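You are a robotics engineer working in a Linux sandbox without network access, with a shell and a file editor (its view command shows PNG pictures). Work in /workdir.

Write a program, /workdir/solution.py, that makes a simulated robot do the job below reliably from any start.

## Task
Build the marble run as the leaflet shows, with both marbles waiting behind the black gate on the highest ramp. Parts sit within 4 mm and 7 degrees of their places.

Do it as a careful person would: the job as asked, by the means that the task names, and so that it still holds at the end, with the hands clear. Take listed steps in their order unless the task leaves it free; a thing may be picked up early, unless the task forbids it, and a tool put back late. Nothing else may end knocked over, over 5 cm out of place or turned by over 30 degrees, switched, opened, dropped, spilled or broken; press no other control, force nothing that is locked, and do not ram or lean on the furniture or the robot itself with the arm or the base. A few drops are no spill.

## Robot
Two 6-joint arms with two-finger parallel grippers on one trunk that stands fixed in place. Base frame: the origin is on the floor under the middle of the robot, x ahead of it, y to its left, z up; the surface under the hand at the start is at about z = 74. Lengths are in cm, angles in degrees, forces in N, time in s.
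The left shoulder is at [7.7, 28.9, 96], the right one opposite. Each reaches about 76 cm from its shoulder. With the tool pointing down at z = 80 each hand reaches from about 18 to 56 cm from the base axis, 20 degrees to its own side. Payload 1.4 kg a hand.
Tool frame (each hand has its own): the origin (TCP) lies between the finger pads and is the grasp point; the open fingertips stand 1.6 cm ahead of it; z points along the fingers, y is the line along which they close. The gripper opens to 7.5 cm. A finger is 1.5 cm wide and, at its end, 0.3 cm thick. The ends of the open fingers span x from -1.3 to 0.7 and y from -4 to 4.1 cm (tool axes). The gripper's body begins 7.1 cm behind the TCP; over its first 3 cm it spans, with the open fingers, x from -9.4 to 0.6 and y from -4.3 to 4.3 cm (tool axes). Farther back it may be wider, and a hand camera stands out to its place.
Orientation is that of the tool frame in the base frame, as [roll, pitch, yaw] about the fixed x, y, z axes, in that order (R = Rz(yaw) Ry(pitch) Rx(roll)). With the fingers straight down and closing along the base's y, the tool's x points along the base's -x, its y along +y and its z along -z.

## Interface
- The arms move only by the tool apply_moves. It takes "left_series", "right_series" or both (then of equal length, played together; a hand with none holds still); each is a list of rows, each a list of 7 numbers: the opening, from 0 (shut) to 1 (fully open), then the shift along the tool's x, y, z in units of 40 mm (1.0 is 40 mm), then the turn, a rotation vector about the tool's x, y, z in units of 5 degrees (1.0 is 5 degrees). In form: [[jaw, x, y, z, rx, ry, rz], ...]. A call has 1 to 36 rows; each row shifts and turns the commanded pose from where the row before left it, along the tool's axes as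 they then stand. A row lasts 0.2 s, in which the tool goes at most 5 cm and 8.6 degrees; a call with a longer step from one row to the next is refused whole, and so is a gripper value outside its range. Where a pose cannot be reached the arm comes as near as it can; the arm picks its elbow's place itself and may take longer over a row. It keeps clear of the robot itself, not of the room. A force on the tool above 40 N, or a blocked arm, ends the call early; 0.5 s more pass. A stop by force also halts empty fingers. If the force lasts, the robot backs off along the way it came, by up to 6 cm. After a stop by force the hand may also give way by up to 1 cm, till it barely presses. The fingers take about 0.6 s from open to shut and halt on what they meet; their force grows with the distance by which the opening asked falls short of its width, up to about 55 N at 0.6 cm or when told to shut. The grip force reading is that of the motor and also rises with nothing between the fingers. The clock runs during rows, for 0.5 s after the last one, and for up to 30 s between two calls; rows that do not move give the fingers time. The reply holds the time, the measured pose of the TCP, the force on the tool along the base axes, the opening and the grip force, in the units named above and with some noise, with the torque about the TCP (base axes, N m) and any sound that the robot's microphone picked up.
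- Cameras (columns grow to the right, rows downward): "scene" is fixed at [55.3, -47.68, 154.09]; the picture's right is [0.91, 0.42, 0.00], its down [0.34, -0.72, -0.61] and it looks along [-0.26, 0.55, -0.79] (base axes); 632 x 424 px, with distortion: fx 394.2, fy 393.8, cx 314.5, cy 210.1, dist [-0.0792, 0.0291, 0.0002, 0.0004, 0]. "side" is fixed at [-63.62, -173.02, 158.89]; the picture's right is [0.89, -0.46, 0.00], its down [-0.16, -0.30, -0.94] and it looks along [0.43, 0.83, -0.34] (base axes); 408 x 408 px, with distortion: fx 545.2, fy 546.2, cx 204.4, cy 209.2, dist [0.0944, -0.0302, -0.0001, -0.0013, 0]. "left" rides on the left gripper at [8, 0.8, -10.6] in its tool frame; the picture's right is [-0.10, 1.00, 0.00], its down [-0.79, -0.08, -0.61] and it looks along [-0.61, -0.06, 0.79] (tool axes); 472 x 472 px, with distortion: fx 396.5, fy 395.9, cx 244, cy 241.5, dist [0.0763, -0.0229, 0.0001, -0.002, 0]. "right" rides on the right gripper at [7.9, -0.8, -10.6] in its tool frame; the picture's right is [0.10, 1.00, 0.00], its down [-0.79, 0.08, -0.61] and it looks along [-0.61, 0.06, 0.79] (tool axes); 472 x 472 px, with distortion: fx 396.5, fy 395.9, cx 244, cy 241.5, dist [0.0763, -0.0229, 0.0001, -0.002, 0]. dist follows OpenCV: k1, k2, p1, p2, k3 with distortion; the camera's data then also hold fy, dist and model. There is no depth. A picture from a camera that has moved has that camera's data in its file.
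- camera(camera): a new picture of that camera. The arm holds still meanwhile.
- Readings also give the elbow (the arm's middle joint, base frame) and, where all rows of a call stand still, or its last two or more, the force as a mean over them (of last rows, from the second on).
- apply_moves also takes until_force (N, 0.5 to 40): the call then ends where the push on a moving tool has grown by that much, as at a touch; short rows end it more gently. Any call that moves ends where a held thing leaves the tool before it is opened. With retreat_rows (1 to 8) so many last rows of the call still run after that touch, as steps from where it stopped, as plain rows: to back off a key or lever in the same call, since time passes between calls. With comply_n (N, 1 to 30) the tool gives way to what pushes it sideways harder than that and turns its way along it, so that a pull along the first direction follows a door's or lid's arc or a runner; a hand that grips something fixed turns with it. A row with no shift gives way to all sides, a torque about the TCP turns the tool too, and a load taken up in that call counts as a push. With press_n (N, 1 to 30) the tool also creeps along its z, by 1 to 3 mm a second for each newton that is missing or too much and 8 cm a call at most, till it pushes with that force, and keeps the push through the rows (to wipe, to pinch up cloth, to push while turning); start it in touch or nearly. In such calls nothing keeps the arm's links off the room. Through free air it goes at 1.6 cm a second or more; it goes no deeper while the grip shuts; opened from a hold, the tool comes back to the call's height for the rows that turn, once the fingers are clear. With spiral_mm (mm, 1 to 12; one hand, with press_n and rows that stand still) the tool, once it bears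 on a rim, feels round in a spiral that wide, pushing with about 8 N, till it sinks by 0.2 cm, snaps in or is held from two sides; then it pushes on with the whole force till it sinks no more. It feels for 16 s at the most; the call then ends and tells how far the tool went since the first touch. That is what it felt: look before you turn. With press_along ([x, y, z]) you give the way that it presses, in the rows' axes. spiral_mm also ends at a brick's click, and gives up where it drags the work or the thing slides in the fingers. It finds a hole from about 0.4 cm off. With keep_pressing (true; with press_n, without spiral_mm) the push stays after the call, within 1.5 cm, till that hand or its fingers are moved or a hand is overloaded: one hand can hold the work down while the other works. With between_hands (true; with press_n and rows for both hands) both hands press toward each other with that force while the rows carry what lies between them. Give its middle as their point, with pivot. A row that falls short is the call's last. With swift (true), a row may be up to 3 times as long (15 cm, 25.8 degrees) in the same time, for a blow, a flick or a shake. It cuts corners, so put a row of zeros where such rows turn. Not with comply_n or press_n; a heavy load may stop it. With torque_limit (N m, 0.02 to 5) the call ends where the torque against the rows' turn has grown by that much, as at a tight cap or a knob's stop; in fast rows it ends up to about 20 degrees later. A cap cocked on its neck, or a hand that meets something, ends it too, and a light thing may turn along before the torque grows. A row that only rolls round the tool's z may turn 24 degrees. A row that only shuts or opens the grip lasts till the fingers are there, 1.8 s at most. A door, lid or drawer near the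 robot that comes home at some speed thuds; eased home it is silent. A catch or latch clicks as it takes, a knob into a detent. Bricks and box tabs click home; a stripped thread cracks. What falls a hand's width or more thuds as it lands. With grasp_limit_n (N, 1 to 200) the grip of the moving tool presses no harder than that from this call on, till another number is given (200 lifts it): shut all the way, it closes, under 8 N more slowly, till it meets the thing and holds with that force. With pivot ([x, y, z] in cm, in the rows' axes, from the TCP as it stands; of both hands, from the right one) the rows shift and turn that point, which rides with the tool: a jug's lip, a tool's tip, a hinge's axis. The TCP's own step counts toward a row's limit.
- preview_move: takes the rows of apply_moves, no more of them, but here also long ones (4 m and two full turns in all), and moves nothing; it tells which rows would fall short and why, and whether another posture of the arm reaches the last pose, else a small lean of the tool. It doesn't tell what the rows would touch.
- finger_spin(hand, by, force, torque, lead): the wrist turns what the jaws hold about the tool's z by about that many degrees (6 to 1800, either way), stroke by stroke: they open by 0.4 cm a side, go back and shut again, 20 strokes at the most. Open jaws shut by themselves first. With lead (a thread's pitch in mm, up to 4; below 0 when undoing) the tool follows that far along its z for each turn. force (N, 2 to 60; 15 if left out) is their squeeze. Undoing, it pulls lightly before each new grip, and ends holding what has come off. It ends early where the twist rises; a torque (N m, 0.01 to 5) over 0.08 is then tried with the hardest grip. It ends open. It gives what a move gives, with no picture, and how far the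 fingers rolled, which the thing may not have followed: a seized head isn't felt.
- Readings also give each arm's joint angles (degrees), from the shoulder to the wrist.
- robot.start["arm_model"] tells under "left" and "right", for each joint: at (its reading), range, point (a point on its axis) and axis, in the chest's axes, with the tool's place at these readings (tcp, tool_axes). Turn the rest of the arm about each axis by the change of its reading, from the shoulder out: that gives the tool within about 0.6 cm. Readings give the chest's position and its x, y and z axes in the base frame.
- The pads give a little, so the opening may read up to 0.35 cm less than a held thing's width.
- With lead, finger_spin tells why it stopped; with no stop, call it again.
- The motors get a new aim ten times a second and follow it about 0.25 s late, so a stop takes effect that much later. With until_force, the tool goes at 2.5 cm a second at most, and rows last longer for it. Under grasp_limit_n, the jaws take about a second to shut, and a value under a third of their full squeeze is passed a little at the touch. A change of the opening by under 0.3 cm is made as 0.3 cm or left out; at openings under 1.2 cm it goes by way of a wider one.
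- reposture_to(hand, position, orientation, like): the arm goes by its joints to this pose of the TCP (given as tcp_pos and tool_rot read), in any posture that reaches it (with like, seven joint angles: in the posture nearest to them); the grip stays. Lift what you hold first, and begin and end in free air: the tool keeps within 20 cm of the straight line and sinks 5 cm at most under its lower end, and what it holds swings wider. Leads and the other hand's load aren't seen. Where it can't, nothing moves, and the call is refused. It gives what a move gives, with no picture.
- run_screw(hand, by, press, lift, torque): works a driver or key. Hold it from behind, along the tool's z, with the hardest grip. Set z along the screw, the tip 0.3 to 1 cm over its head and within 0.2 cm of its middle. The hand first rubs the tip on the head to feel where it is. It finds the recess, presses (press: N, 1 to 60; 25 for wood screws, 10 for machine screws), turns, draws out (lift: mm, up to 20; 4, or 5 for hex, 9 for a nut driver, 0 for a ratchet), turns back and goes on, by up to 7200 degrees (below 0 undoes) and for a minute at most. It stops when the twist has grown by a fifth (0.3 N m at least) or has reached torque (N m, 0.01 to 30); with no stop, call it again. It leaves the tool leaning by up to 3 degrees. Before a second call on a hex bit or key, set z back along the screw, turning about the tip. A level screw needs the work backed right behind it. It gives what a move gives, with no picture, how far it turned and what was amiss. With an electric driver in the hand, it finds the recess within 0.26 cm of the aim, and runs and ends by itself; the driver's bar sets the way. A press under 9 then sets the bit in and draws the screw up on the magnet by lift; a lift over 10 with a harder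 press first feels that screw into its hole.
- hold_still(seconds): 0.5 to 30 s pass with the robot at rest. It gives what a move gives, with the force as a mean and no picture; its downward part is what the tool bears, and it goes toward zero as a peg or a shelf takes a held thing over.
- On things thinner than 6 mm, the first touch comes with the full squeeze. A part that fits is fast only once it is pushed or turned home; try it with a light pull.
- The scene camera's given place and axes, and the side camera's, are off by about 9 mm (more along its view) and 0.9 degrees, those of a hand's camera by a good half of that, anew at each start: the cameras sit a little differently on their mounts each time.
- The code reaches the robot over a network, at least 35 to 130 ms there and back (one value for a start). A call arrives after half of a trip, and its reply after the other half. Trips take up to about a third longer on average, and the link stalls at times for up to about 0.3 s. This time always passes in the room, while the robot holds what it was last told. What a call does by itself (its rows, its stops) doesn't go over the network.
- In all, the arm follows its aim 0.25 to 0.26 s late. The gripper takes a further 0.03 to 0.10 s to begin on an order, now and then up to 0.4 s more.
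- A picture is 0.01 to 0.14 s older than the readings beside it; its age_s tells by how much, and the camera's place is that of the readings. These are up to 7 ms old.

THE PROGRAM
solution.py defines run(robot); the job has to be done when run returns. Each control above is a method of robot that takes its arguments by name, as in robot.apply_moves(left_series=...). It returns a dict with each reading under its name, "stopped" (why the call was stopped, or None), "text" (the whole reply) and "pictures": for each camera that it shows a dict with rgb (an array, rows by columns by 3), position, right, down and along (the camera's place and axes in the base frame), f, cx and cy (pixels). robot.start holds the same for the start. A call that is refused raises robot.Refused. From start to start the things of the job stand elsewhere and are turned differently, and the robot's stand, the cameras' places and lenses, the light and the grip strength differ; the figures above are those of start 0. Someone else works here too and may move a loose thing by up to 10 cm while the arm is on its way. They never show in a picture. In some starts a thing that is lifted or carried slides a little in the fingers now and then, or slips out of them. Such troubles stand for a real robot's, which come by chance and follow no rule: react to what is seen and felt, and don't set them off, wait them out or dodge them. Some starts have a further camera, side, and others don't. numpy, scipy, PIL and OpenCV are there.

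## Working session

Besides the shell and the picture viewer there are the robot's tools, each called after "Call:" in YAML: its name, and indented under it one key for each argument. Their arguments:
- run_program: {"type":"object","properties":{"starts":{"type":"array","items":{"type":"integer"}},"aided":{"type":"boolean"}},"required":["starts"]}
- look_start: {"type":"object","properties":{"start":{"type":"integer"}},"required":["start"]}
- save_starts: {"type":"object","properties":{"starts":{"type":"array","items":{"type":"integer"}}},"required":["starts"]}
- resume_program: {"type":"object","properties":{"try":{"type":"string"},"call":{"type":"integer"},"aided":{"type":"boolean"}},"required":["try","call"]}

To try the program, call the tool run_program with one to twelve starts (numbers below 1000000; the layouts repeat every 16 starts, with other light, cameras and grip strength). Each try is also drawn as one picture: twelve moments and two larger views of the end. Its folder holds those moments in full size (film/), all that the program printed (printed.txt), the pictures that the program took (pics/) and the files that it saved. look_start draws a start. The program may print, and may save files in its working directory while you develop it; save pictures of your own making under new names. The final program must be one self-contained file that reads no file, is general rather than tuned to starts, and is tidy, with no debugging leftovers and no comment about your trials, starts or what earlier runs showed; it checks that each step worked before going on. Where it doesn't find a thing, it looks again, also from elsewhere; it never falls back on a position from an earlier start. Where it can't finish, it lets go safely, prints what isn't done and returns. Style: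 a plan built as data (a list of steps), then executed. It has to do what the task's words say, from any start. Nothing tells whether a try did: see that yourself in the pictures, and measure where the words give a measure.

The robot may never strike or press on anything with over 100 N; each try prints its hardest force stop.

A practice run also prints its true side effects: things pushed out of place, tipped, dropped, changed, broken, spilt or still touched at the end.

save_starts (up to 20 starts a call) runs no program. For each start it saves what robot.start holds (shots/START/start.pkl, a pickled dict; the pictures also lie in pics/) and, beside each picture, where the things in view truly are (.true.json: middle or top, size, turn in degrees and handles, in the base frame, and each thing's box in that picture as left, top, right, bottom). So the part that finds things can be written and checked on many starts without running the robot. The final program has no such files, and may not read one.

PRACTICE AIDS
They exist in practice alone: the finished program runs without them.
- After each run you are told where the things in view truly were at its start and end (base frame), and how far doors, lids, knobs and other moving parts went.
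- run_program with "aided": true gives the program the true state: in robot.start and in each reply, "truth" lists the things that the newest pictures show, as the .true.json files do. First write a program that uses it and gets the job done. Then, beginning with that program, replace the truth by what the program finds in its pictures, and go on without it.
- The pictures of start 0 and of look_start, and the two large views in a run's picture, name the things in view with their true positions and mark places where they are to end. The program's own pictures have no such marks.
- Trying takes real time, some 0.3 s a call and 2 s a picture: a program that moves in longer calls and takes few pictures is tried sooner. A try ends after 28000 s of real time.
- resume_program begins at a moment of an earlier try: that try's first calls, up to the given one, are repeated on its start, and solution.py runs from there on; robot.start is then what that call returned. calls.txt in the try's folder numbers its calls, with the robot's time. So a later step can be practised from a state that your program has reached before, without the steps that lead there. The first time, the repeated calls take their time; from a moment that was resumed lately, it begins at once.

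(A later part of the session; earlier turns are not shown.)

Call:
run_program:
  starts: [227,228,229,230,233,235,236,237,238]

```text
start 227: the program ran to its end; ended at 1342 s after 817 calls; force stops 0; side effects: none; picture: runs/054_start227/film.png
truly, at the start (base frame, cm): marble run base middle [55.9, 5.6, 75.5], turned 66.0 degrees; catch cup middle [46.4, -21.9, 76.3], turned -89.0 degrees; red post middle [59.9, -21.2, 83.2], turned -89.0 degrees; wooden ramp middle [38.3, 30.0, 78.4], turned -88.0 degrees; yellow post middle [60.0, -28.7, 81.4], turned -89.0 degrees; wooden ramp middle [44.7, 30.3, 78.4], turned -88.0 degrees; green post middle [53.9, -21.3, 79.6], turned -89.0 degrees; wooden ramp middle [51.1, 30.5, 78.4], turned -88.0 degrees; blue post middle [54.0, -28.8, 77.8], turned -89.0 degrees; wooden ramp middle [57.5, 30.8, 78.4], turned -88.0 degrees; start gate middle [46.5, -29.9, 76.7], turned -89.0 degrees; glass marble middle [44.4, -14.0, 75.2], turned -144.0 degrees; glass marble middle [39.2, -28.0, 76.3], turned -89.0 degrees; ramp board middle [47.1, 30.4, 75.6], turned -88.0 degrees; post board middle [49.0, -25.4, 75.1], turned -89.0 degrees
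truly, at the end (base frame, cm): marble run base middle [55.9, 5.6, 75.5], turned 66.0 degrees; catch cup middle [52.4, 13.8, 78.0], turned -83.0 degrees; red post middle [50.9, 9.0, 82.9], turned -24.0 degrees; wooden ramp middle [52.0, 0.8, 88.8], turned -24.0 degrees; yellow post middle [52.5, 0.6, 81.1], turned -24.0 degrees; wooden ramp middle [60.7, 1.7, 85.2], turned 65.0 degrees; green post middle [61.0, 2.2, 79.3], turned -25.0 degrees; wooden ramp middle [59.8, 10.4, 81.6], turned 156.0 degrees; blue post middle [59.3, 10.7, 77.5], turned 66.0 degrees; wooden ramp middle [51.1, 9.6, 92.4], turned -114.0 degrees; start gate middle [49.6, 6.4, 93.4], turned 66.0 degrees; glass marble middle [51.6, 9.8, 93.3], turned -154.0 degrees; glass marble middle [50.2, 7.8, 93.0], turned -39.0 degrees
cup: the cup has slid off beside its seat
blue post: no direct way to bring a blue post to its place
The marble run is built.
[817c 359p 184s] end, robot time 1341.8 MB 279

start 228: the program ran to its end; ended at 1007 s after 447 calls; force stops 0; side effects: none; picture: runs/054_start228/film.png
truly, at the start (base frame, cm): marble run base middle [42.1, -7.0, 75.5], turned -71.0 degrees; catch cup middle [36.4, -31.7, 76.3], turned 124.0 degrees; red post middle [48.8, -32.4, 83.2], turned -91.0 degrees; wooden ramp middle [32.2, 23.0, 78.4], turned -101.0 degrees; yellow post middle [48.7, -39.8, 81.4], turned -91.0 degrees; wooden ramp middle [38.5, 21.8, 78.4], turned -101.0 degrees; green post middle [42.8, -32.2, 79.6], turned -91.0 degrees; wooden ramp middle [44.6, 15.9, 78.1], turned -96.0 degrees; blue post middle [42.7, -39.7, 77.8], turned -91.0 degrees; wooden ramp middle [51.1, 19.3, 78.4], turned -101.0 degrees; start gate middle [35.2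, -40.6, 76.7], turned -91.0 degrees; glass marble middle [28.0, -31.4, 76.3], turned -91.0 degrees; glass marble middle [27.9, -38.4, 76.3], turned -91.0 degrees; ramp board middle [40.9, 21.3, 75.6], turned -101.0 degrees; post board middle [37.7, -36.1, 75.1], turned -91.0 degrees
truly, at the end (base frame, cm): marble run base middle [42.1, -7.0, 75.5], turned -71.0 degrees; catch cup middle [50.4, -10.5, 78.0], turned 128.0 degrees; red post middle [48.1, -6.0, 82.9], turned -71.0 degrees; wooden ramp middle [42.5, -13.2, 81.6], turned 19.0 degrees; yellow post middle [41.2, -1.0, 81.1], turned 19.0 degrees; wooden ramp middle [36.0, -7.4, 85.2], turned -71.0 degrees; green post middle [36.1, -8.0, 79.3], turned -71.0 degrees; wooden ramp middle [48.3, -6.6, 92.4], turned 109.0 degrees; blue post middle [43.1, -13.0, 77.5], turned -71.0 degrees; wooden ramp middle [41.8, -0.8, 88.8], turned -161.0 degrees; start gate middle [47.2, -3.3, 93.4], turned -71.0 degrees; glass marble middle [48.6, -7.0, 93.3], turned -67.0 degrees; glass marble middle [47.4, -4.8, 93.0], turned 144.0 degrees
ramp on the red post: the left arm cannot reach that far
The marble run is built.
[447c 166p 117s] end, robot time 1007.1 MB 260

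start 229: the program ran to its end; ended at 183 s after 49 calls; force stops 0; side effects: none; picture: runs/054_start229/film.png
truly, at the start (base frame, cm): marble run base middle [34.1, 2.8, 75.5], turned 60.0 degrees; catch cup middle [32.3, -20.5, 76.3], turned -102.0 degrees; red post middle [45.6, -22.9, 83.2], turned -102.0 degrees; wooden ramp middle [24.5, 27.6, 78.4], turned -83.0 degrees; yellow post middle [44.0, -30.2, 81.4], turned -102.0 degrees; wooden ramp middle [30.9, 28.4, 78.4], turned -83.0 degrees; green post middle [39.8, -21.6, 79.6], turned -102.0 degrees; wooden ramp middle [37.2, 29.2, 78.4], turned -83.0 degrees; blue post middle [38.6, -25.4, 77.8], turned -14.0 degrees; wooden ramp middle [43.6, 30.0, 78.4], turned -83.0 degrees; start gate middle [30.6, -28.3, 76.7], turned -102.0 degrees; glass marble middle [25.4, -17.9, 76.3], turned -102.0 degrees; glass marble middle [23.9, -24.7, 76.3], turned -102.0 degrees; post board middle [34.0, -24.4, 75.1], turned -102.0 degrees; ramp board middle [33.2, 28.7, 75.6], turned -83.0 degrees; marble run leaflet middle [70.2, 0.6, 87.3], turned -80.0 degrees
truly, at the end (base frame, cm): marble run base middle [34.1, 2.8, 75.5], turned 60.0 degrees; catch cup middle [32.3, -20.5, 76.3], turned -102.0 degrees; red post middle [45.6, -22.9, 83.2], turned -102.0 degrees; wooden ramp middle [24.5, 27.6, 78.4], turned -83.0 degrees; yellow post middle [44.0, -30.2, 81.4], turned -102.0 degrees; wooden ramp middle [30.9, 28.4, 78.4], turned -83.0 degrees; green post middle [39.8, -21.6, 79.6], turned -102.0 degrees; wooden ramp middle [37.2, 29.2, 78.4], turned -83.0 degrees; blue post middle [38.6, -25.4, 77.8], turned -14.0 degrees; wooden ramp middle [43.6, 30.0, 78.4], turned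 -83.0 degrees; start gate middle [30.6, -28.3, 76.7], turned -102.0 degrees; glass marble middle [25.4, -17.9, 76.3], turned -102.0 degrees; glass marble middle [23.9, -24.7, 76.3], turned -102.0 degrees
the right hand does not find the base standing still
the right hand does not find the base standing still
the right hand does not find the base standing still
Giving up: the right hand does not find the base standing still
Not done: cup, blue post, ramp on the blue post, green post, ramp on the green post, yellow post, ramp on the yellow post, red post, ramp on the red post, gate, first marble, second marble
[49c 20p 88s] end, robot time 182.8 MB 191

start 230: the program ran to its end; ended at 970 s after 462 calls; force stops 0; side effects: none; picture: runs/054_start230/film.png
truly, at the start (base frame, cm): marble run base middle [41.9, -6.1, 75.5], turned -143.0 degrees; catch cup middle [42.0, -31.5, 76.3], turned -90.0 degrees; red post middle [55.5, -31.0, 83.2], turned -90.0 degrees; wooden ramp middle [36.4, 21.5, 78.4], turned -90.0 degrees; yellow post middle [55.5, -38.5, 81.4], turned -90.0 degrees; wooden ramp middle [42.8, 21.5, 78.4], turned -90.0 degrees; green post middle [49.5, -31.0, 79.6], turned -90.0 degrees; wooden ramp middle [49.2, 21.4, 78.4], turned -90.0 degrees; blue post middle [49.5, -38.5, 77.8], turned -90.0 degrees; wooden ramp middle [55.6, 21.4, 78.4], turned -90.0 degrees; start gate middle [42.0, -39.5, 76.7], turned -90.0 degrees; glass marble middle [32.3, -23.6, 75.2], turned 131.0 degrees; glass marble middle [36.1, -35.7, 76.1], turned -37.0 degrees; post board middle [44.5, -35.0, 75.1], turned -90.0 degrees; ramp board middle [45.2, 21.5, 75.6], turned -90.0 degrees
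truly, at the end (base frame, cm): marble run base middle [41.9, -6.1, 75.5], turned -143.0 degrees; catch cup middle [41.1, -15.1, 78.0], turned 52.0 degrees; red post middle [44.7, -11.5, 82.9], turned -53.0 degrees; wooden ramp middle [36.1, -8.5, 81.6], turned -53.0 degrees; yellow post middle [47.3, -3.3, 81.1], turned -53.0 degrees; wooden ramp middle [39.6, -0.4, 85.2], turned -143.0 degrees; green post middle [39.1, -0.8, 79.3], turned 37.0 degrees; wooden ramp middle [47.7, -3.8, 88.8], turned 127.0 degrees; blue post middle [36.5, -9.0, 77.5], turned -53.0 degrees; wooden ramp middle [44.3, -11.9, 92.4], turned 37.0 degrees; start gate middle [47.0, -9.7, 93.4], turned 37.0 degrees; glass marble middle [44.0, -12.3, 93.3], turned -57.0 degrees; glass marble middle [45.7, -10.5, 93.0], turned -53.0 degrees
The marble run is built.
[462c 175p 108s] end, robot time 969.5 MB 257

start 233: the program ran to its end; ended at 1040 s after 475 calls; force stops 0; side effects: none; picture: runs/054_start233/film.png
truly, at the start (base frame, cm): marble run base middle [36.2, 4.3, 75.5], turned -38.0 degrees; catch cup middle [31.8, -21.7, 76.3], turned -100.0 degrees; red post middle [45.2, -23.5, 83.2], turned -100.0 degrees; wooden ramp middle [26.3, 30.3, 78.4], turned -87.0 degrees; yellow post middle [43.9, -30.9, 81.4], turned -100.0 degrees; wooden ramp middle [32.7, 30.6, 78.4], turned -87.0 degrees; green post middle [39.3, -22.5, 79.6], turned -100.0 degrees; wooden ramp middle [39.1, 30.9, 78.4], turned -87.0 degrees; blue post middle [37.1, -26.4, 77.8], turned 15.0 degrees; wooden ramp middle [45.5, 31.2, 78.4], turned -87.0 degrees; start gate middle [30.4, -29.5, 76.7], turned -100.0 degrees; glass marble middle [25.5, -17.4, 76.1], turned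 -2.0 degrees; glass marble middle [23.6, -26.3, 76.3], turned -100.0 degrees; post board middle [33.6, -25.5, 75.1], turned -100.0 degrees; ramp board middle [35.1, 30.7, 75.6], turned -87.0 degrees; marble run leaflet middle [70.1, 1.3, 87.3], turned -78.0 degrees
truly, at the end (base frame, cm): marble run base middle [36.2, 4.3, 75.5], turned -38.0 degrees; catch cup middle [45.0, 5.9, 78.0], turned -48.0 degrees; red post middle [40.7, 8.4, 82.9], turned -38.0 degrees; wooden ramp middle [41.1, 8.0, 92.4], turned 142.0 degrees; yellow post middle [32.1, 8.8, 81.1], turned -128.0 degrees; wooden ramp middle [32.4, 9.2, 88.8], turned -128.0 degrees; green post middle [31.7, 0.2, 79.3], turned -37.0 degrees; wooden ramp middle [31.2, 0.5, 85.2], turned -37.0 degrees; blue post middle [40.3, -0.2, 77.5], turned 52.0 degrees; wooden ramp middle [40.0, -0.7, 81.6], turned 52.0 degrees; start gate middle [38.4, 10.1, 93.4], turned -38.0 degrees; glass marble middle [41.6, 8.0, 93.3], turned -71.0 degrees; glass marble middle [39.4, 9.1, 93.0], turned 99.0 degrees
The marble run is built.
[475c 180p 139s] end, robot time 1040.2 MB 274

start 235: the program ran to its end; ended at 1015 s after 501 calls; force stops 0; side effects: none; picture: runs/054_start235/film.png
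truly, at the start (base frame, cm): marble run base middle [42.7, -5.0, 75.5], turned -109.0 degrees; catch cup middle [35.7, -30.5, 76.3], turned -92.0 degrees; red post middle [49.2, -30.6, 83.2], turned -92.0 degrees; wooden ramp middle [27.4, 20.4, 78.4], turned -99.0 degrees; yellow post middle [48.9, -38.1, 81.4], turned -92.0 degrees; wooden ramp middle [33.7, 19.5, 78.4], turned -99.0 degrees; green post middle [43.2, -30.3, 79.6], turned -92.0 degrees; wooden ramp middle [40.1, 18.5, 78.4], turned -99.0 degrees; blue post middle [42.2, -34.4, 77.8], turned 161.0 degrees; wooden ramp middle [46.4, 17.5, 78.4], turned -99.0 degrees; start gate middle [35.3, -38.5, 76.7], turned -92.0 degrees; glass marble middle [25.9, -19.7, 75.2], turned -76.0 degrees; glass marble middle [28.1, -36.2, 76.3], turned -92.0 degrees; ramp board middle [36.1, 19.1, 75.6], turned -99.0 degrees; post board middle [38.0, -34.1, 75.1], turned -92.0 degrees; marble run leaflet middle [70.4, -11.4, 87.3], turned -86.0 degrees
truly, at the end (base frame, cm): marble run base middle [42.7, -5.0, 75.5], turned -109.0 degrees; catch cup middle [47.0, -12.8, 78.0], turned -66.0 degrees; red post middle [48.1, -7.9, 82.9], turned -108.0 degrees; wooden ramp middle [39.3, -10.2, 81.6], turned -18.0 degrees; yellow post middle [45.6, 0.3, 81.1], turned -19.0 degrees; wooden ramp middle [37.5, -1.6, 85.2], turned -108.0 degrees; green post middle [37.3, -2.2, 79.3], turned -109.0 degrees; wooden ramp middle [46.1, 0.1, 88.8], turned 161.0 degrees; blue post middle [39.8, -10.4, 77.5], turned -18.0 degrees; wooden ramp middle [47.9, -8.5, 92.4], turned 72.0 degrees; start gate middle [49.0, -5.2, 93.4], turned 72.0 degrees; glass marble middle [47.4, -8.8, 93.3], turned 11.0 degrees; glass marble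 middle [48.7, -6.7, 93.0], turned 60.0 degrees
The marble run is built.
[501c 194p 118s] end, robot time 1014.5 MB 222

start 236: the program ran to its end; ended at 1338 s after 606 calls; force stops 0; side effects: none; picture: runs/054_start236/film.png
truly, at the start (base frame, cm): marble run base middle [36.3, -6.2, 75.5], turned -168.0 degrees; catch cup middle [32.6, -25.5, 76.3], turned -96.0 degrees; red post middle [46.1, -26.4, 83.2], turned -96.0 degrees; wooden ramp middle [24.5, 16.9, 78.4], turned -68.0 degrees; yellow post middle [45.3, -33.8, 81.4], turned -96.0 degrees; wooden ramp middle [30.5, 19.3, 78.4], turned -68.0 degrees; green post middle [40.1, -25.8, 79.6], turned -96.0 degrees; wooden ramp middle [36.4, 21.6, 78.4], turned -68.0 degrees; blue post middle [39.3, -33.2, 77.8], turned -96.0 degrees; wooden ramp middle [41.0, 25.2, 78.1], turned 111.0 degrees; start gate middle [31.8, -33.5, 76.7], turned -96.0 degrees; glass marble middle [17.2, -13.4, 75.2], turned -176.0 degrees; glass marble middle [24.7, -30.7, 76.3], turned -96.0 degrees; post board middle [34.7, -29.2, 75.1], turned -96.0 degrees; ramp board middle [32.7, 20.1, 75.6], turned -68.0 degrees; marble run leaflet middle [68.0, -6.1, 87.3], turned -73.0 degrees
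truly, at the end (base frame, cm): marble run base middle [36.3, -6.2, 75.5], turned -168.0 degrees; catch cup middle [31.8, -13.9, 78.0], turned 172.0 degrees; red post middle [36.5, -12.3, 82.9], turned 12.0 degrees; wooden ramp middle [35.9, -12.4, 92.4], turned 12.0 degrees; yellow post middle [42.4, -6.0, 81.1], turned -78.0 degrees; wooden ramp middle [42.5, -6.6, 88.8], turned 102.0 degrees; green post middle [36.1, -0.2, 79.3], turned 12.0 degrees; wooden ramp middle [36.7, 0.0, 85.2], turned -168.0 degrees; blue post middle [30.2, -6.5, 77.5], turned 12.0 degrees; wooden ramp middle [30.1, -5.9, 81.6], turned -78.0 degrees; start gate middle [39.4, -11.8, 93.4], turned -168.0 degrees; glass marble middle [37.9, -11.9, 93.0], turned 3.0 degrees; glass marble middle [35.5, -12.6, 93.3], turned 4.0 degrees
The marble run is built.
[606c 237p 194s] end, robot time 1338.4 MB 248

start 237: the program ran to its end; ended at 997 s after 489 calls; force stops 0; side effects: none; picture: runs/054_start237/film.png
truly, at the start (base frame, cm): marble run base middle [39.9, -3.1, 75.5], turned -92.0 degrees; catch cup middle [36.0, -32.4, 76.3], turned -90.0 degrees; red post middle [49.5, -31.9, 83.2], turned -90.0 degrees; wooden ramp middle [28.9, 21.3, 78.4], turned -93.0 degrees; yellow post middle [49.6, -39.4, 81.4], turned -90.0 degrees; wooden ramp middle [35.3, 21.1, 78.4], turned -93.0 degrees; green post middle [43.5, -31.9, 79.6], turned -90.0 degrees; wooden ramp middle [41.7, 20.8, 78.4], turned -93.0 degrees; blue post middle [43.6, -39.4, 77.8], turned -90.0 degrees; wooden ramp middle [49.6, 24.1, 78.1], turned 73.0 degrees; start gate middle [36.1, -40.4, 76.7], turned -90.0 degrees; glass marble middle [28.3, -19.3, 75.2], turned -36.0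 degrees; glass marble middle [28.8, -38.5, 76.3], turned -90.0 degrees; ramp board middle [37.7, 21.0, 75.6], turned -93.0 degrees; post board middle [38.6, -35.9, 75.1], turned -90.0 degrees
truly, at the end (base frame, cm): marble run base middle [39.9, -3.1, 75.5], turned -92.0 degrees; catch cup middle [46.3, -9.4, 78.0], turned 103.0 degrees; red post middle [45.9, -4.3, 82.9], turned -92.0 degrees; wooden ramp middle [34.0, -1.3, 85.2], turned -91.0 degrees; yellow post middle [41.1, 2.9, 81.1], turned -2.0 degrees; wooden ramp middle [41.7, 2.9, 88.8], turned 178.0 degrees; green post middle [33.9, -1.9, 79.3], turned -91.0 degrees; wooden ramp middle [45.8, -4.9, 92.4], turned 88.0 degrees; blue post middle [38.7, -9.1, 77.5], turned -92.0 degrees; wooden ramp middle [38.1, -9.0, 81.6], turned -2.0 degrees; start gate middle [46.0, -1.4, 93.4], turned 88.0 degrees; glass marble middle [45.8, -5.4, 93.3], turned 97.0 degrees; glass marble middle [45.6, -2.9, 93.0], turned 150.0 degrees
The marble run is built.
[489c 190p 121s] end, robot time 997.2 MB 226

start 238: the program ran to its end; ended at 1322 s after 746 calls; force stops 0; side effects: none; picture: runs/054_start238/film.png
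truly, at the start (base frame, cm): marble run base middle [47.4, 8.7, 75.5], turned -37.0 degrees; catch cup middle [41.8, -15.8, 76.3], turned -101.0 degrees; red post middle [55.1, -17.8, 83.2], turned -101.0 degrees; wooden ramp middle [35.9, 35.4, 78.4], turned -85.0 degrees; yellow post middle [53.7, -25.2, 81.4], turned -101.0 degrees; wooden ramp middle [42.3, 36.0, 78.4], turned -85.0 degrees; green post middle [49.2, -16.7, 79.6], turned -101.0 degrees; wooden ramp middle [48.6, 36.6, 78.4], turned -85.0 degrees; blue post middle [47.8, -24.1, 77.8], turned -101.0 degrees; wooden ramp middle [66.3, 40.2, 75.5], turned -88.0 degrees; start gate middle [40.3, -23.6, 76.7], turned -101.0 degrees; glass marble middle [36.7, -10.8, 76.1], turned -38.0 degrees; glass marble middle [34.6, -22.5, 76.1], turned 53.0 degrees; ramp board middle [44.7, 36.2, 75.6], turned -85.0 degrees; post board middle [43.6, -19.7, 75.1], turned -101.0 degrees
truly, at the end (base frame, cm): marble run base middle [47.4, 8.7, 75.5], turned -37.0 degrees; catch cup middle [56.3, 10.2, 78.0], turned -63.0 degrees; red post middle [51.9, 12.9, 82.9], turned -37.0 degrees; wooden ramp middle [52.4, 12.5, 92.4], turned 143.0 degrees; yellow post middle [43.3, 13.1, 81.1], turned -37.0 degrees; wooden ramp middle [43.7, 13.6, 88.8], turned -127.0 degrees; green post middle [43.0, 4.5, 79.3], turned -37.0 degrees; wooden ramp middle [42.6, 4.8, 85.2], turned -37.0 degrees; blue post middle [51.6, 4.3, 77.5], turned -37.0 degrees; wooden ramp middle [51.2, 3.8, 81.6], turned 53.0 degrees; start gate middle [49.6, 14.6, 93.4], turned -37.0 degrees; glass marble middle [52.6, 12.1, 93.3], turned -96.0 degrees; glass marble middle [50.6, 13.5, 93.0], turned -15.0 degrees
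The marble run is built.
[746c 339p 214s] end, robot time 1322.1 MB 273
```

```bash
cd /workdir && ./lg 054_start229 -v | head -80; ls runs/054_start229/pics | head -50; cat view.py | head -40
```

```text
000_left.json
000_left.png
000_right.json
000_right.png
000_scene.json
000_scene.png
000_side.json
000_side.png
010_scene.json
010_scene.png
013_right.json
013_right.png
016_right.json
016_right.png
020_right.json
020_right.png
023_right.json
023_right.png
026_right.json
026_right.png
029_right.json
029_right.png
032_right.json
032_right.png
035_right.json
035_right.png
038_right.json
038_right.png
041_right.json
041_right.png
044_right.json
044_right.png
047_right.json
047_right.png
050_right.json
050_right.png
052_right.json
052_right.png
055_right.json
055_right.png
058_right.json
058_right.png
060_right.json
060_right.png
063_right.json
063_right.png
065_right.json
065_right.png
"""view.py RUN cols scale n[:fitindex,..|all|none][@x0,y0,x1,y1] ...   (hand pics rotated 180; crop after rotation)"""
from dev import *
run=sorted(glob.glob(f'/workdir/runs/{sys.argv[1]}*'))[0]; D=pickle.load(open(run+'/dev.pkl','rb')); k=float(sys.argv[3]); ims=[]
for a in sys.argv[4:]:
    a,_,crop=a.partition('@'); n,_,sel=a.partition(':'); S=D['shots'][int(n)]
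    im=cv2.imdecode(S['data']['rgb'],1); im=np.clip(255*(im/255)**0.8,0,255).astype(np.uint8); im=cv2.resize(im,None,fx=k,fy=k,interpolation=cv2.INTER_CUBIC); F=S['fits']
    if sel=='none': F=[]
    elif sel and sel!='all': F=[F[int(i)] for i in sel.split(',')]
    elif not sel:
        best={}
        for f in F:
            if all(f['known']): best[(tuple(f['names']),tuple(np.round(f['poses'][0][:2,3]/4)))]=f
            elif any(t[0]==f['names'][0] and np.linalg.norm(t[1][:3,3]-f['poses'][0][:3,3])<1e-6 for t in (D['shots'].get(int(n)+1) or {'things':D['end']})['things']): best[id(f)]=f
        F=list(best.values())
    for f in F:
        for u,h in zip(f['px'],f['hits'] if len(f['hits'])==len(f['px']) else np.zeros(len(f['px']))):
            x,y=np.rint((u+.5)*k-.5).astype(int); im[y:y+1+(k>2),x:x+1+(k>2)]=(0,255,0) if h>.4 else (255,0,255)
    if S['arm']: im=im[::-1,::-1]
    if crop: x0,y0,x1,y1=(int(int(v)*k) for v in crop.split(',')); im=im[y0:y1,x0:x1]
    im=np.ascontiguousarray(im); cv2.putText(im,f"{n} {S['arm']}",(3,14),0,0.5,(255,255,0),1); ims.append(im)
    print(n,S['arm'],*[f"{'+'.join(x[:5] for x in f['names'])} {f['match']:.2f}/{f['count']}" for f in F][:14],sep='; ')
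sheet(ims,int(sys.argv[2]))
```

```bash
cd /workdir && cat src/f_world.py
```

```text
# ---------------------------------------------------------------- what stands where

FIXTURES = {'base': (26, 64, -18, 18), 'post board': (24, 58, -46, -12),    # where to look for them
            'ramp board': (24, 58, 10, 46), 'leaflet': (48, 86, -25, 25)}
BOARDS = ('post board', 'ramp board')
PARTS = {**{colour + ' post': 1 for colour in POSTS}, 'cup': 1, 'marble': 2, 'gate': 1, 'ramp': 4}
TABLE_AREA = (12, 76, -56, 56)
ROOM = block((-20, 84), (-56, 50), (0, 150))        # beyond this there may be walls
TOUR = [np.array([x, y, BOARD]) for y in (-28, 28, 0, -44, 44) for x in (28, 45, 62)]
STAND = [block((-10, 15.5), (-44, 44), (80.5, 87.5)), block((-7, 1), (-4, 4), (81, 170))]
GUARDED = [(STAND[0], 1.9),         # how far the robot itself keeps its hands off its platform and shoulders
           *((Solid(np.r_[circle(7, 87, 8, (6, y)), circle(7, 98, 8, (6, y))]), 1.3) for y in (-30, 30))]
GOOD_MATCH = collections.defaultdict(lambda: 0.45, {'ramp': 0.56, 'leaflet': 0.25, 'base': 0.4,
                                                    'post board': 0.3, 'ramp board': 0.3})

EXPECTED = 0.75             # the share of a good match that will do for a thing where it should be

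Freedom = collections.namedtuple('Freedom', 'things frame spread')


class Thing:
    """A part or fixture; local is its pose on its carrier (an arm or the base) or in the room."""

    def __init__(self, name, kind, place):
        self.name, self.kind, self.local, self.carrier = name, kind, place, None
        self.doubt = 1.2            # how far off its pose may be, in cm
        self.mishaps = 0            # how often something went wrong while it was held
        self.in_the_open = False    # whether it is known to stay in reach while the run grows
        self.refound = False        # whether it was lost, and so may lie on top of others

    @property
    def pose(self):
        return self.carrier.pose @ self.local if self.carrier else self.local

    @pose.setter
    def pose(self, place):
        self.local = inverse(self.carrier.pose) @ place if self.carrier else place

    @property
    def centre(self):
        return apply(self.pose, self.kind.middle)

    def pass_to(self, carrier):
        place, self.carrier = self.pose, carrier
        self.pose = place

    def relabel(self, same):
        """Describe the part by another of the poses in which it looks the same."""
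        self.local = self.local @ same
        if isinstance(self.carrier, Arm):
            self.carrier.grasp = self.carrier.grasp._replace(tool=inverse(same) @ self.carrier.grasp.tool)

    def sliding(self, reach, height=0.25, tilt=0.6):
        """The freedom to lie some cm elsewhere on the same surface."""
        yaw = min(np.degrees(reach / self.kind.radius) * 0.7, 12)
        height = min(height, 0.07 * self.kind.radius) if self.name == 'marble' else height
        return Freedom([self], pose(self.centre), (reach, reach, height, tilt, tilt, yaw))

    @property
    def edge_on(self):
        """Whether it is a gate held by its faces, of which the hand's camera sees only how high it is."""
        return self.name == 'gate' and self.carrier.grasp.width < 1

    def slipping(self, reach):
        """The freedom to slide and turn between the pads."""
        if self.edge_on:
            return Freedom([self], self.pose, (0.04, 0.02, reach, 0.2, 0.4, 0.5))
        return Freedom([self], self.carrier.pose @ pose(PAD), (reach, 0.04, reach, 0.4, 12 * reach, 0.5))


class World:
    """The robot's picture of the table, and the ways to bring it up to date."""

    def __init__(self, robot):
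        self.robot, self.kinds = robot, make_kinds()
        self.arms = [Arm(robot, name) for name in ('right', 'left')]
        self.things, self.mirages, self.last_seen = [], [], {}
        self.daring = 0.0           # how far the hands may plan into what the robot guards
        self.woods = collections.defaultdict(lambda: [(1.26, 1.0, 0.64)])     # as each camera shows it

    def named(self, name):
        return [thing for thing in self.things if thing.name == name]

    def carried(self, carrier):
        return [thing for thing in self.things if thing.carrier is carrier]

    def other(self, arm):
        return self.arms[arm is self.arms[0]]

    def missing(self, name):
        return PARTS.get(name, 1) - len(self.named(name))

    # -- room to move

    def distances(self, points, radii, skip):
        """For each set of balls, the least distance to the table and the things on it."""
        out = (points[..., 2] - TABLE - radii).min(axis=1)
        low, high = points.min(axis=1), points.max(axis=1)
        for thing in self.things:
            if thing not in skip:
                place = thing.pose
                corners = apply(place, thing.kind.box.corners)
                apart = np.maximum(low - corners.max(axis=0), corners.min(axis=0) - high).max(axis=1)
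                near = apart < np.minimum(out, 6) + radii.max()
                if near.any():
                    gaps = thing.kind.distance(apply(inverse(place), points[near]), radii)
                    out[near] = np.minimum(out[near], gaps.min(axis=1) - max(thing.doubt - 0.5, 0))
        return np.minimum(out, 6)

    def clearance(self, arm, qs, opening, skip=(), load=(), partner=None):
        """The least distance from the arm, in each posture, to anything else.

        load are dots on what it carries; partner is the other arm's posture, if that counts.
        """
        if len(qs) > 300:
            return np.concatenate([self.clearance(arm, some, opening, skip, load, partner)
                                   for some in np.array_split(qs, len(qs) // 150)])
        balls, (dots, radii) = arm.balls(qs), hand_dots(opening)
        as_read = apply(arm.chain.tool(qs), dots)
        gaps = [solid.distance(as_read).min(axis=1) - guard + self.daring for solid, guard in GUARDED]
        dots = apply(arm.tool(qs), np.r_[dots, np.reshape(load, (-1, 3))])
        radii = np.r_[radii, np.zeros(len(load))]
        skip = [*skip, *self.carried(arm)]
        gaps += [self.distances(dots, radii, skip), self.distances(balls, BALL_RADII, skip)]
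        points = np.concatenate([dots[:, ::3], balls], axis=1)
        radii = np.r_[radii[::3], BALL_RADII]
        gaps += [(solid.distance(points) - radii).min(axis=1) for solid in STAND]
        gaps += [(-ROOM.distance(points) - radii).min(axis=1)]
        if partner is not None:
            other = self.other(arm)
            local = apply(inverse(other.tool(partner)), points)
            gaps += [(solid.distance(local) - radii).min(axis=1)
                     for solid in hand_shape(other.width, False).solids]
            gaps += [(np.linalg.norm(points - ball, axis=2) - radii - radius).min(axis=1)
                     for ball, radius in zip(other.balls(partner), BALL_RADII)]
        return np.min(gaps, axis=0)

    def screened(self, eyes, point, skip, arms=()):
        """For each camera place, how much of a point's surroundings things and arms hide from it."""
        spots = point + circle(1.5, 0, 4)
        bodies = [body for arm in arms for body in arm.bodies()]
        bodies += [(thing.kind.hider, thing.pose) for thing in self.things
                   if thing not in skip and np.linalg.norm(thing.centre - point) < thing.kind.radius + 15]
        hidden = np.zeros((len(spots), len(eyes)), bool)
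        for shape, place in bodies:
            back = inverse(place)
            hidden |= [shape.hides(spot, apply(back, eyes)) for spot in apply(back, spots)]
        return hidden.mean(axis=0)

    # -- pictures

    def look(self, arm=None):
        """A new picture from an arm's hand, or else from the scene camera."""
        name = arm.name if arm else 'scene'
        picture = Picture(self.robot.camera(camera=name)['pictures'][name], np.median(self.woods[arm], axis=0))
        picture.arm = arm
        if arm:
            picture.eye = arm.pose @ arm.mount
            picture.hiders = [(hand_shape(arm.width, True), arm.pose), *self.other(arm).bodies()]
            picture.blank(*picture.hiders[0])
        else:
            picture.hiders = [body for arm in self.arms for body in arm.bodies()]
            self.realign(picture, [thing for thing in self.things if thing.doubt < 0.5 and thing.name != 'ramp'])
        return picture

    def learn_colours(self, picture, base):
        """Note the colour in which a camera shows the base, which has the given pose."""
        spots = apply(base, list(itertools.product(range(-9, 10), range(-9, 10), [0])))
        rgb = picture.sample(picture.project(spots)[None], picture.raw)[0][picture.shows(spots)]
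        colours = rgb[(rgb.sum(axis=1) > 150) & (rgb.max(axis=1) < 250)]
        colours = colours / colours[:, 1:2]
        colours = colours[np.abs(colours - WOOD).max(axis=1) < 0.22]
        if len(colours) > 50:
            self.woods[picture.arm] += [np.median(colours, axis=0)] * 2
            picture.balance(np.median(self.woods[picture.arm], axis=0))

    def realign(self, picture, known, spread=(0.9, 0.9, 1.3, 0.9, 0.9, 0.9)):
        """Correct a camera's pose by things whose poses are well known."""
        if not known:
            return None
        fit = self.refit(picture, Freedom(known, picture.eye, spread), tries=4000)
        picture.eye = known[0].pose @ inverse(fit.poses[known[0]]) @ picture.eye
        return fit

    def hiders(self, picture, thing):
        """What may stand between the camera and a thing, with its pose to the camera."""
        eye, to_camera = picture.eye[:3, 3], inverse(picture.eye)
        ray = thing.centre - eye
        found = list(picture.hiders)
        for other in self.things:
            share = np.clip((other.centre - eye) @ ray / (ray @ ray), 0, 1)
            aside = np.linalg.norm(eye + share * ray - other.centre)
            if other is not thing and aside < other.kind.radius + thing.kind.radius:
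                found.append((other.kind.hider, other.pose))
        return [(shape, to_camera @ place) for shape, place in found]

    def refit(self, picture, *freedoms, tries=600):
        """Fit things to a picture within some freedoms; the result's poses are not yet taken over."""
        starts = {thing: thing.pose for freedom in freedoms for thing in freedom.things}
        to_camera = inverse(picture.eye)

        def poses(x):
            now = dict(starts)
            for (things, frame, _), six in zip(freedoms, x.reshape(-1, 6)):
                move = frame @ nudge(six) @ inverse(frame)
                now.update({thing: move @ now[thing] for thing in things})
            return now

        fit = Fit([(picture, thing.kind.shape, self.hiders(picture, thing)) for thing in starts],
                  lambda x: [to_camera @ place for place in poses(x).values()],
                  np.concatenate([freedom.spread for freedom in freedoms]), tries)
        fit.poses = poses(fit.x)
        return fit

    @staticmethod
    def enough(picture, name):
        """The match above which a thing counts as seen; the scene camera's edges are softer."""
        return GOOD_MATCH[name] * (1.0 if picture.arm else 0.6)

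    def leaning(self, picture, thing, level):
        """The fit of a part that may lean on something, if it is clearly better than the level one."""
        if not picture.arm or thing.name not in PARTS or thing.name == 'marble' or level.match > 0.68:
            return level
        before = thing.pose
        for reach in (1.0, 0.7, 0.3):
            spread = reach * np.array([0.5, 0.5, 1.2, 8, 8, 5])
            fit = self.refit(picture, Freedom([thing], pose(thing.centre, picture.eye[:3, :3]), spread))
            thing.pose = fit.poses[thing]
        sunk = self.sunk(thing)
        thing.pose = before
        least = max(level.match, GOOD_MATCH[thing.name]) + (0.03 if thing.kind.leans(before) else 0.13)
        return fit if fit.match > least and fit.count > 0.8 * level.count and sunk < 1.5 else level

    def confirm(self, picture, thing, reach):
        """Bring a loose thing's pose up to date. None if the picture shows too little of it."""
        before = thing.pose
        thing.pose = thing.kind.levelled(before)
        fit = self.refit(picture, thing.sliding(reach, *(() if picture.arm else (0.02, 0.02))))
        thing.pose = before
        fit = self.leaning(picture, thing, fit) if fit.share > 0.4 else fit
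        good = fit.match > self.enough(picture, thing.name)
        if fit.share < (0.25 if good else 0.5) or fit.count < 12:
            good = None
        thing.pose = fit.poses[thing] if good else before
        if good and picture.arm:
            thing.doubt = 0.3
        return good

    def register(self, picture, board):
        """Bring a board up to date, and shift what stands on it along."""
        group = [thing for thing in self.things if thing is board or self.under(thing) is board]
        fit = self.refit(picture, Freedom(group, pose(board.centre), (0.5, 0.5, 0.4, 0.8, 0.8, 1)))
        if fit.match > 0.45 and fit.count > 100:
            for thing in group:
                thing.pose = fit.poses[thing]
        return fit

    def at_home(self, picture, thing):
        """Whether a part is seen in the holder that it is near; its pose is then taken from there."""
        board, homes = HOMES.get(thing.name, ('', []))
        before = thing.pose
        for board, home, same in itertools.product(self.named(board), homes, thing.kind.same):
            thing.pose = board.pose @ home @ same
            distance, angle = gap(thing.pose, before)
            if distance < 1.2 and angle < 15:
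                fit = self.refit(picture, Freedom([thing], pose(thing.centre), (0.1, 0.1, 0.06, 1.5, 1.5, 1.5)))
                if fit.match > EXPECTED * GOOD_MATCH[thing.name] + 0.1 * (thing.name == 'ramp'):
                    thing.pose, thing.doubt = fit.poses[thing], 0.3
                    return True
        thing.pose = before
        return False

    def review(self, picture, things):
        """Check the loose ones of these things against a picture; forget parts that are gone."""
        for thing in things:
            if not thing.carrier and thing.name != 'base' and picture.shows(thing.centre):
                found = self.confirm(picture, thing, max(thing.doubt, 0.4))
                if found is False and thing.name in PARTS and not self.confirm(picture, thing, 1.5):
                    self.forget(thing)

    def forget(self, thing):
        self.things.remove(thing)
        if thing.doubt > 0.4:
            self.mirages.append(thing)
        if thing.doubt < 0.6:
            self.last_seen[thing.name] = np.r_[thing.centre[:2], BOARD]

    # -- finding things

    def ground(self, point):
        """The fixture under a point, if any, and the height of the surface there."""
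        for thing in self.things:
            if thing.name in FIXTURES and thing.name != 'leaflet':
                local = apply(inverse(thing.pose), point) * (1, 1, 0) - 0.1 * EZ
                if thing.kind.solids[0].distance(local) < 0:
                    return thing, DECK if thing.name == 'base' else BOARD
        return None, TABLE

    def under(self, thing):
        """The fixture on which a loose part lies."""
        return self.ground(thing.centre)[0] if thing.name in PARTS and not thing.carrier else None

    def sunk(self, thing):
        """How deep a part seems to be in its ground; what hangs over an edge may lie lower."""
        top, corners = self.ground(thing.centre)[1], apply(thing.pose, thing.kind.corners)
        return max([0, *(min(self.ground(corner)[1], top) - corner[2] for corner in corners if corner[2] < top)])

    def settle(self):
        """Lay the boards level again, with what is on them, and let nothing sink into its ground."""
        for board in [thing for thing in self.things if thing.name in BOARDS]:
            move = flat(*board.pose[:2, 3], BOARD, yaw_of(board.pose)) @ inverse(board.pose)
            for thing in [board, *(thing for thing in self.things if self.under(thing) is board)]:
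                thing.pose = move @ thing.pose
        for thing in self.things:
            if thing.name in PARTS and not thing.carrier:
                thing.pose = raised(thing.pose, self.sunk(thing))

    def guesses(self, picture, name, rest):
        """The likeliest poses in a picture for a thing that lies in a certain way."""
        kind, eye = self.kinds[name], picture.eye[:3, 3]
        distance = (eye[2] - BOARD) / max(-picture.eye[2, 2], 0.5)
        shrink = max(1, round(picture.focal[0] / distance * kind.step / 1.1) / 2)
        yaws, level = kind.yaws(rest), TABLE if name in FIXTURES else BOARD
        if name in FIXTURES and name != 'base':
            yaws = yaws[np.abs(wrap(yaws + 90)) < 40]
        if (name, id(rest)) not in picture.guesses:
            picture.guesses[name, id(rest)] = Sweep(picture, shrink).best(
                kind.shape, raised(rest, level), yaws, FIXTURES.get(name, TABLE_AREA), kind.step, 14)
        for _, place in picture.guesses[name, id(rest)]:
            ray = apply(place, kind.middle) - eye
            for height in (DECK, BOARD, TABLE)[2 * (name in FIXTURES):]:
                moved = pose(ray * (height - level) / ray[2]) @ place
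                if self.ground(apply(moved, kind.middle))[1] >= height:
                    break
            yield moved

    def find_base(self, picture, rough):
        """The base's fit to a hand camera's picture whose own pose is only roughly known."""
        base, = self.named('base')
        place, spread = base.pose, rough * np.array([0.7, 0.7, 0.5, 1.2, 1.2, 1.2])
        best = self.refit(picture, Freedom([base], pose(place[:3, 3]), spread), tries=3000)
        if best.match < 0.6:
            for base.pose in itertools.islice(self.guesses(picture, 'base', base.kind.rests[0]), 6):
                fit = self.refit(picture, Freedom([base], pose(base.pose[:3, 3]), spread), tries=1500)
                best = max(best, fit, key=lambda fit: fit.score)
            base.pose = place
        return best if best.match > GOOD_MATCH['base'] and best.count > 120 else None

    def crowded(self, thing):
        """Whether a newly seen thing would take up the room of a known one."""
        for other in self.things:
            if (thing.name in PARTS) == (other.name in PARTS) or other.name == 'leaflet':
                for a, b in ((thing, other), (other, thing)):
                    dots = apply(inverse(a.pose) @ b.pose, np.r_[b.kind.dots, [b.kind.middle]])
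                    body = a.kind.hull if a.name == b.name else a.kind
                    if body.distance(dots).min() < -0.7 * max(a.doubt, b.doubt):
                        return True
        return False

    def mirage(self, thing):
        """How often such a thing seemed to be there before, and a closer look did not bear it out."""
        return sum(thing.name == other.name and np.linalg.norm(thing.centre - other.centre) < 1.5
                   for other in self.mirages)

    def candidates(self, picture, name, places):
        """Things of a kind at these poses, each with its fit, the best first."""
        found = []
        for place in places:
            thing = Thing(name, self.kinds[name], place)
            if picture.shows(thing.centre) and not self.crowded(thing):
                freedom = thing.sliding(max(0.6, thing.kind.step), *(() if picture.arm else (0.02, 0.02)))
                fit = self.refit(picture, freedom, tries=300)
                thing.pose, thing.doubt = fit.poses[thing], 0.5 if picture.arm else 1.2
                found.append((thing, fit))
        return sorted(found, key=self.unlikely)

    @staticmethod
    def unlikely(candidate):
        """How badly a thing fits a picture; a leaning one has to fit better than a level one."""
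        thing, fit = candidate
        return (0.12 + 0.07 * thing.kind.leans(fit.poses[thing]) - (fit.match + fit.proof) / 2) * fit.share

    def adopt(self, picture, name, places, expected=False, fallen=False):
        """Take the best-fitting of these poses for missing things of a kind."""
        found = self.candidates(picture, name, places)
        if fallen:
            found[:4] = sorted(((thing, self.leaning(picture, thing, fit)) for thing, fit in found[:4]),
                               key=self.unlikely)
        least = self.enough(picture, name) * (EXPECTED if expected and name != 'ramp' else 1)
        for thing, fit in found:
            thing.pose = fit.poses[thing]
            if self.missing(name) and fit.match > least and fit.share > 0.45 and fit.count > 20:
                credible = expected or name in FIXTURES or (fit.proof > least and fit.breadth > 1)
                refuted = not expected and self.mirage(thing) > (1 if fit.match > least + 0.12 else 0)
                if credible and not refuted and not self.crowded(thing):
                    thing.refound = name in self.last_seen and not expected
                    self.things.append(thing)

    def hints(self, picture, name, fallen):
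        """The few places in a picture that look most like a missing part."""
        rests, places = self.kinds[name].rests, []
        guesses = [place for rest in (rests[1:] if fallen else rests[:1])
                   for place in self.guesses(picture, name, rest)]
        for thing, fit in self.candidates(picture, name, guesses):
            new = not self.mirage(thing) and all(np.linalg.norm(thing.centre - other) > 8 for other in places)
            if new and (fit.proof - 0.12) * fit.share > 0.1:
                places.append(thing.centre)
        return places[:2]

    def discover(self, picture, names, fallen=False):
        """Search a picture for missing things: at home on their boards, upright, or any way up."""
        for name in names:
            board, homes = HOMES.get(name, ('', []))
            for board in self.named(board) if self.missing(name) else ():
                self.adopt(picture, name, [board.pose @ home for home in homes], True)
            rests = self.kinds[name].rests
            if self.missing(name):
                places = [place for rest in (rests if fallen else rests[:1])
                          for place in self.guesses(picture, name, rest)]
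                self.adopt(picture, name, places, False, fallen)
```

```bash
cd /workdir && head -c 5000 runs/054_start229/log.txt; echo; python3 view.py 054_start229 3 0.9 1:all 2:all 3:all 4:all 5:all 6:all
```

```text
[0c 0p 2s] resync right
[1c 0p 2s] resync left
[3c 0p 2s]   . follow right [-0.02 -0.03 -0.62  0.31  0.11  0.1 ]
[5c 0p 2s] resync right
[6c 0p 2s]   . follow right [ 1.6  -0.52 -0.95 -0.13  1.3   1.  ]
[7c 0p 2s]   . follow left [-0.01  0.14 -1.24  0.23 -0.1  -0.2 ]
[9c 1p 12s]   . follow right [-0.01  0.14 -0.9  -0.06 -0.09 -0.01]
[10c 2p 15s]   . wood [1.27 1.   0.62]
[10c 2p 15s] calib right 1 1.6 [ 47.64 -18.95]
[14c 3p 17s]   . follow right [-0.09  0.14 -0.78  0.36  0.06  0.22]
[15c 4p 21s]   . wood [1.27 1.   0.62]
[15c 4p 21s] calib right 2 8.0 [ 47.84 -20.23]
[15c 4p 21s] calib right 2 8.1 [ 47.54 -19.96]
[15c 4p 21s] TROUBLE the right hand does not find the base standing still
[31c 12p 56s] TROUBLE the right hand does not find the base standing still
[40c 16p 75s]   . follow right [ 0.12  0.39 -0.63  0.45  0.05  0.15]
[47c 20p 88s] TROUBLE the right hand does not find the base standing still
[48c 20p 88s] resync right
[49c 20p 88s]   . follow right [ 1.61 -0.26 -0.49 -0.12  0.79  0.8 ]
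[49c 20p 88s] end, robot time 182.8 MB 191

1; None; base 0.07/497; base 0.09/497; base 0.34/173; base 0.08/497; base 0.08/497; base 0.08/497; base 0.07/497; base 0.08/497; base 0.10/497; base 0.24/237; base 0.09/497; base 0.07/497; base 0.10/497; base 0.07/449
2; right; base 0.49/429; base 0.82/410; base 0.49/429; base 0.49/429; base 0.49/429; base 0.25/369; base 0.23/414
3; right; base 0.04/298; base 0.22/299; base 0.11/274; base 0.10/263; base 0.10/296; base 0.10/240; base 0.15/292
4; right; base 0.06/243; base 0.45/257; base 0.28/270; base 0.28/267; base 0.28/269; base 0.10/274; base 0.12/227
5; right; base 0.08/316; base 0.06/305; base 0.02/203; base 0.03/254; base 0.05/341; base 0.19/197; base 0.02/336
6; right; base 0.11/310; base 0.12/339; base 0.03/212; base 0.08/237; base 0.03/212; base 0.01/166; base 0.01/222
```

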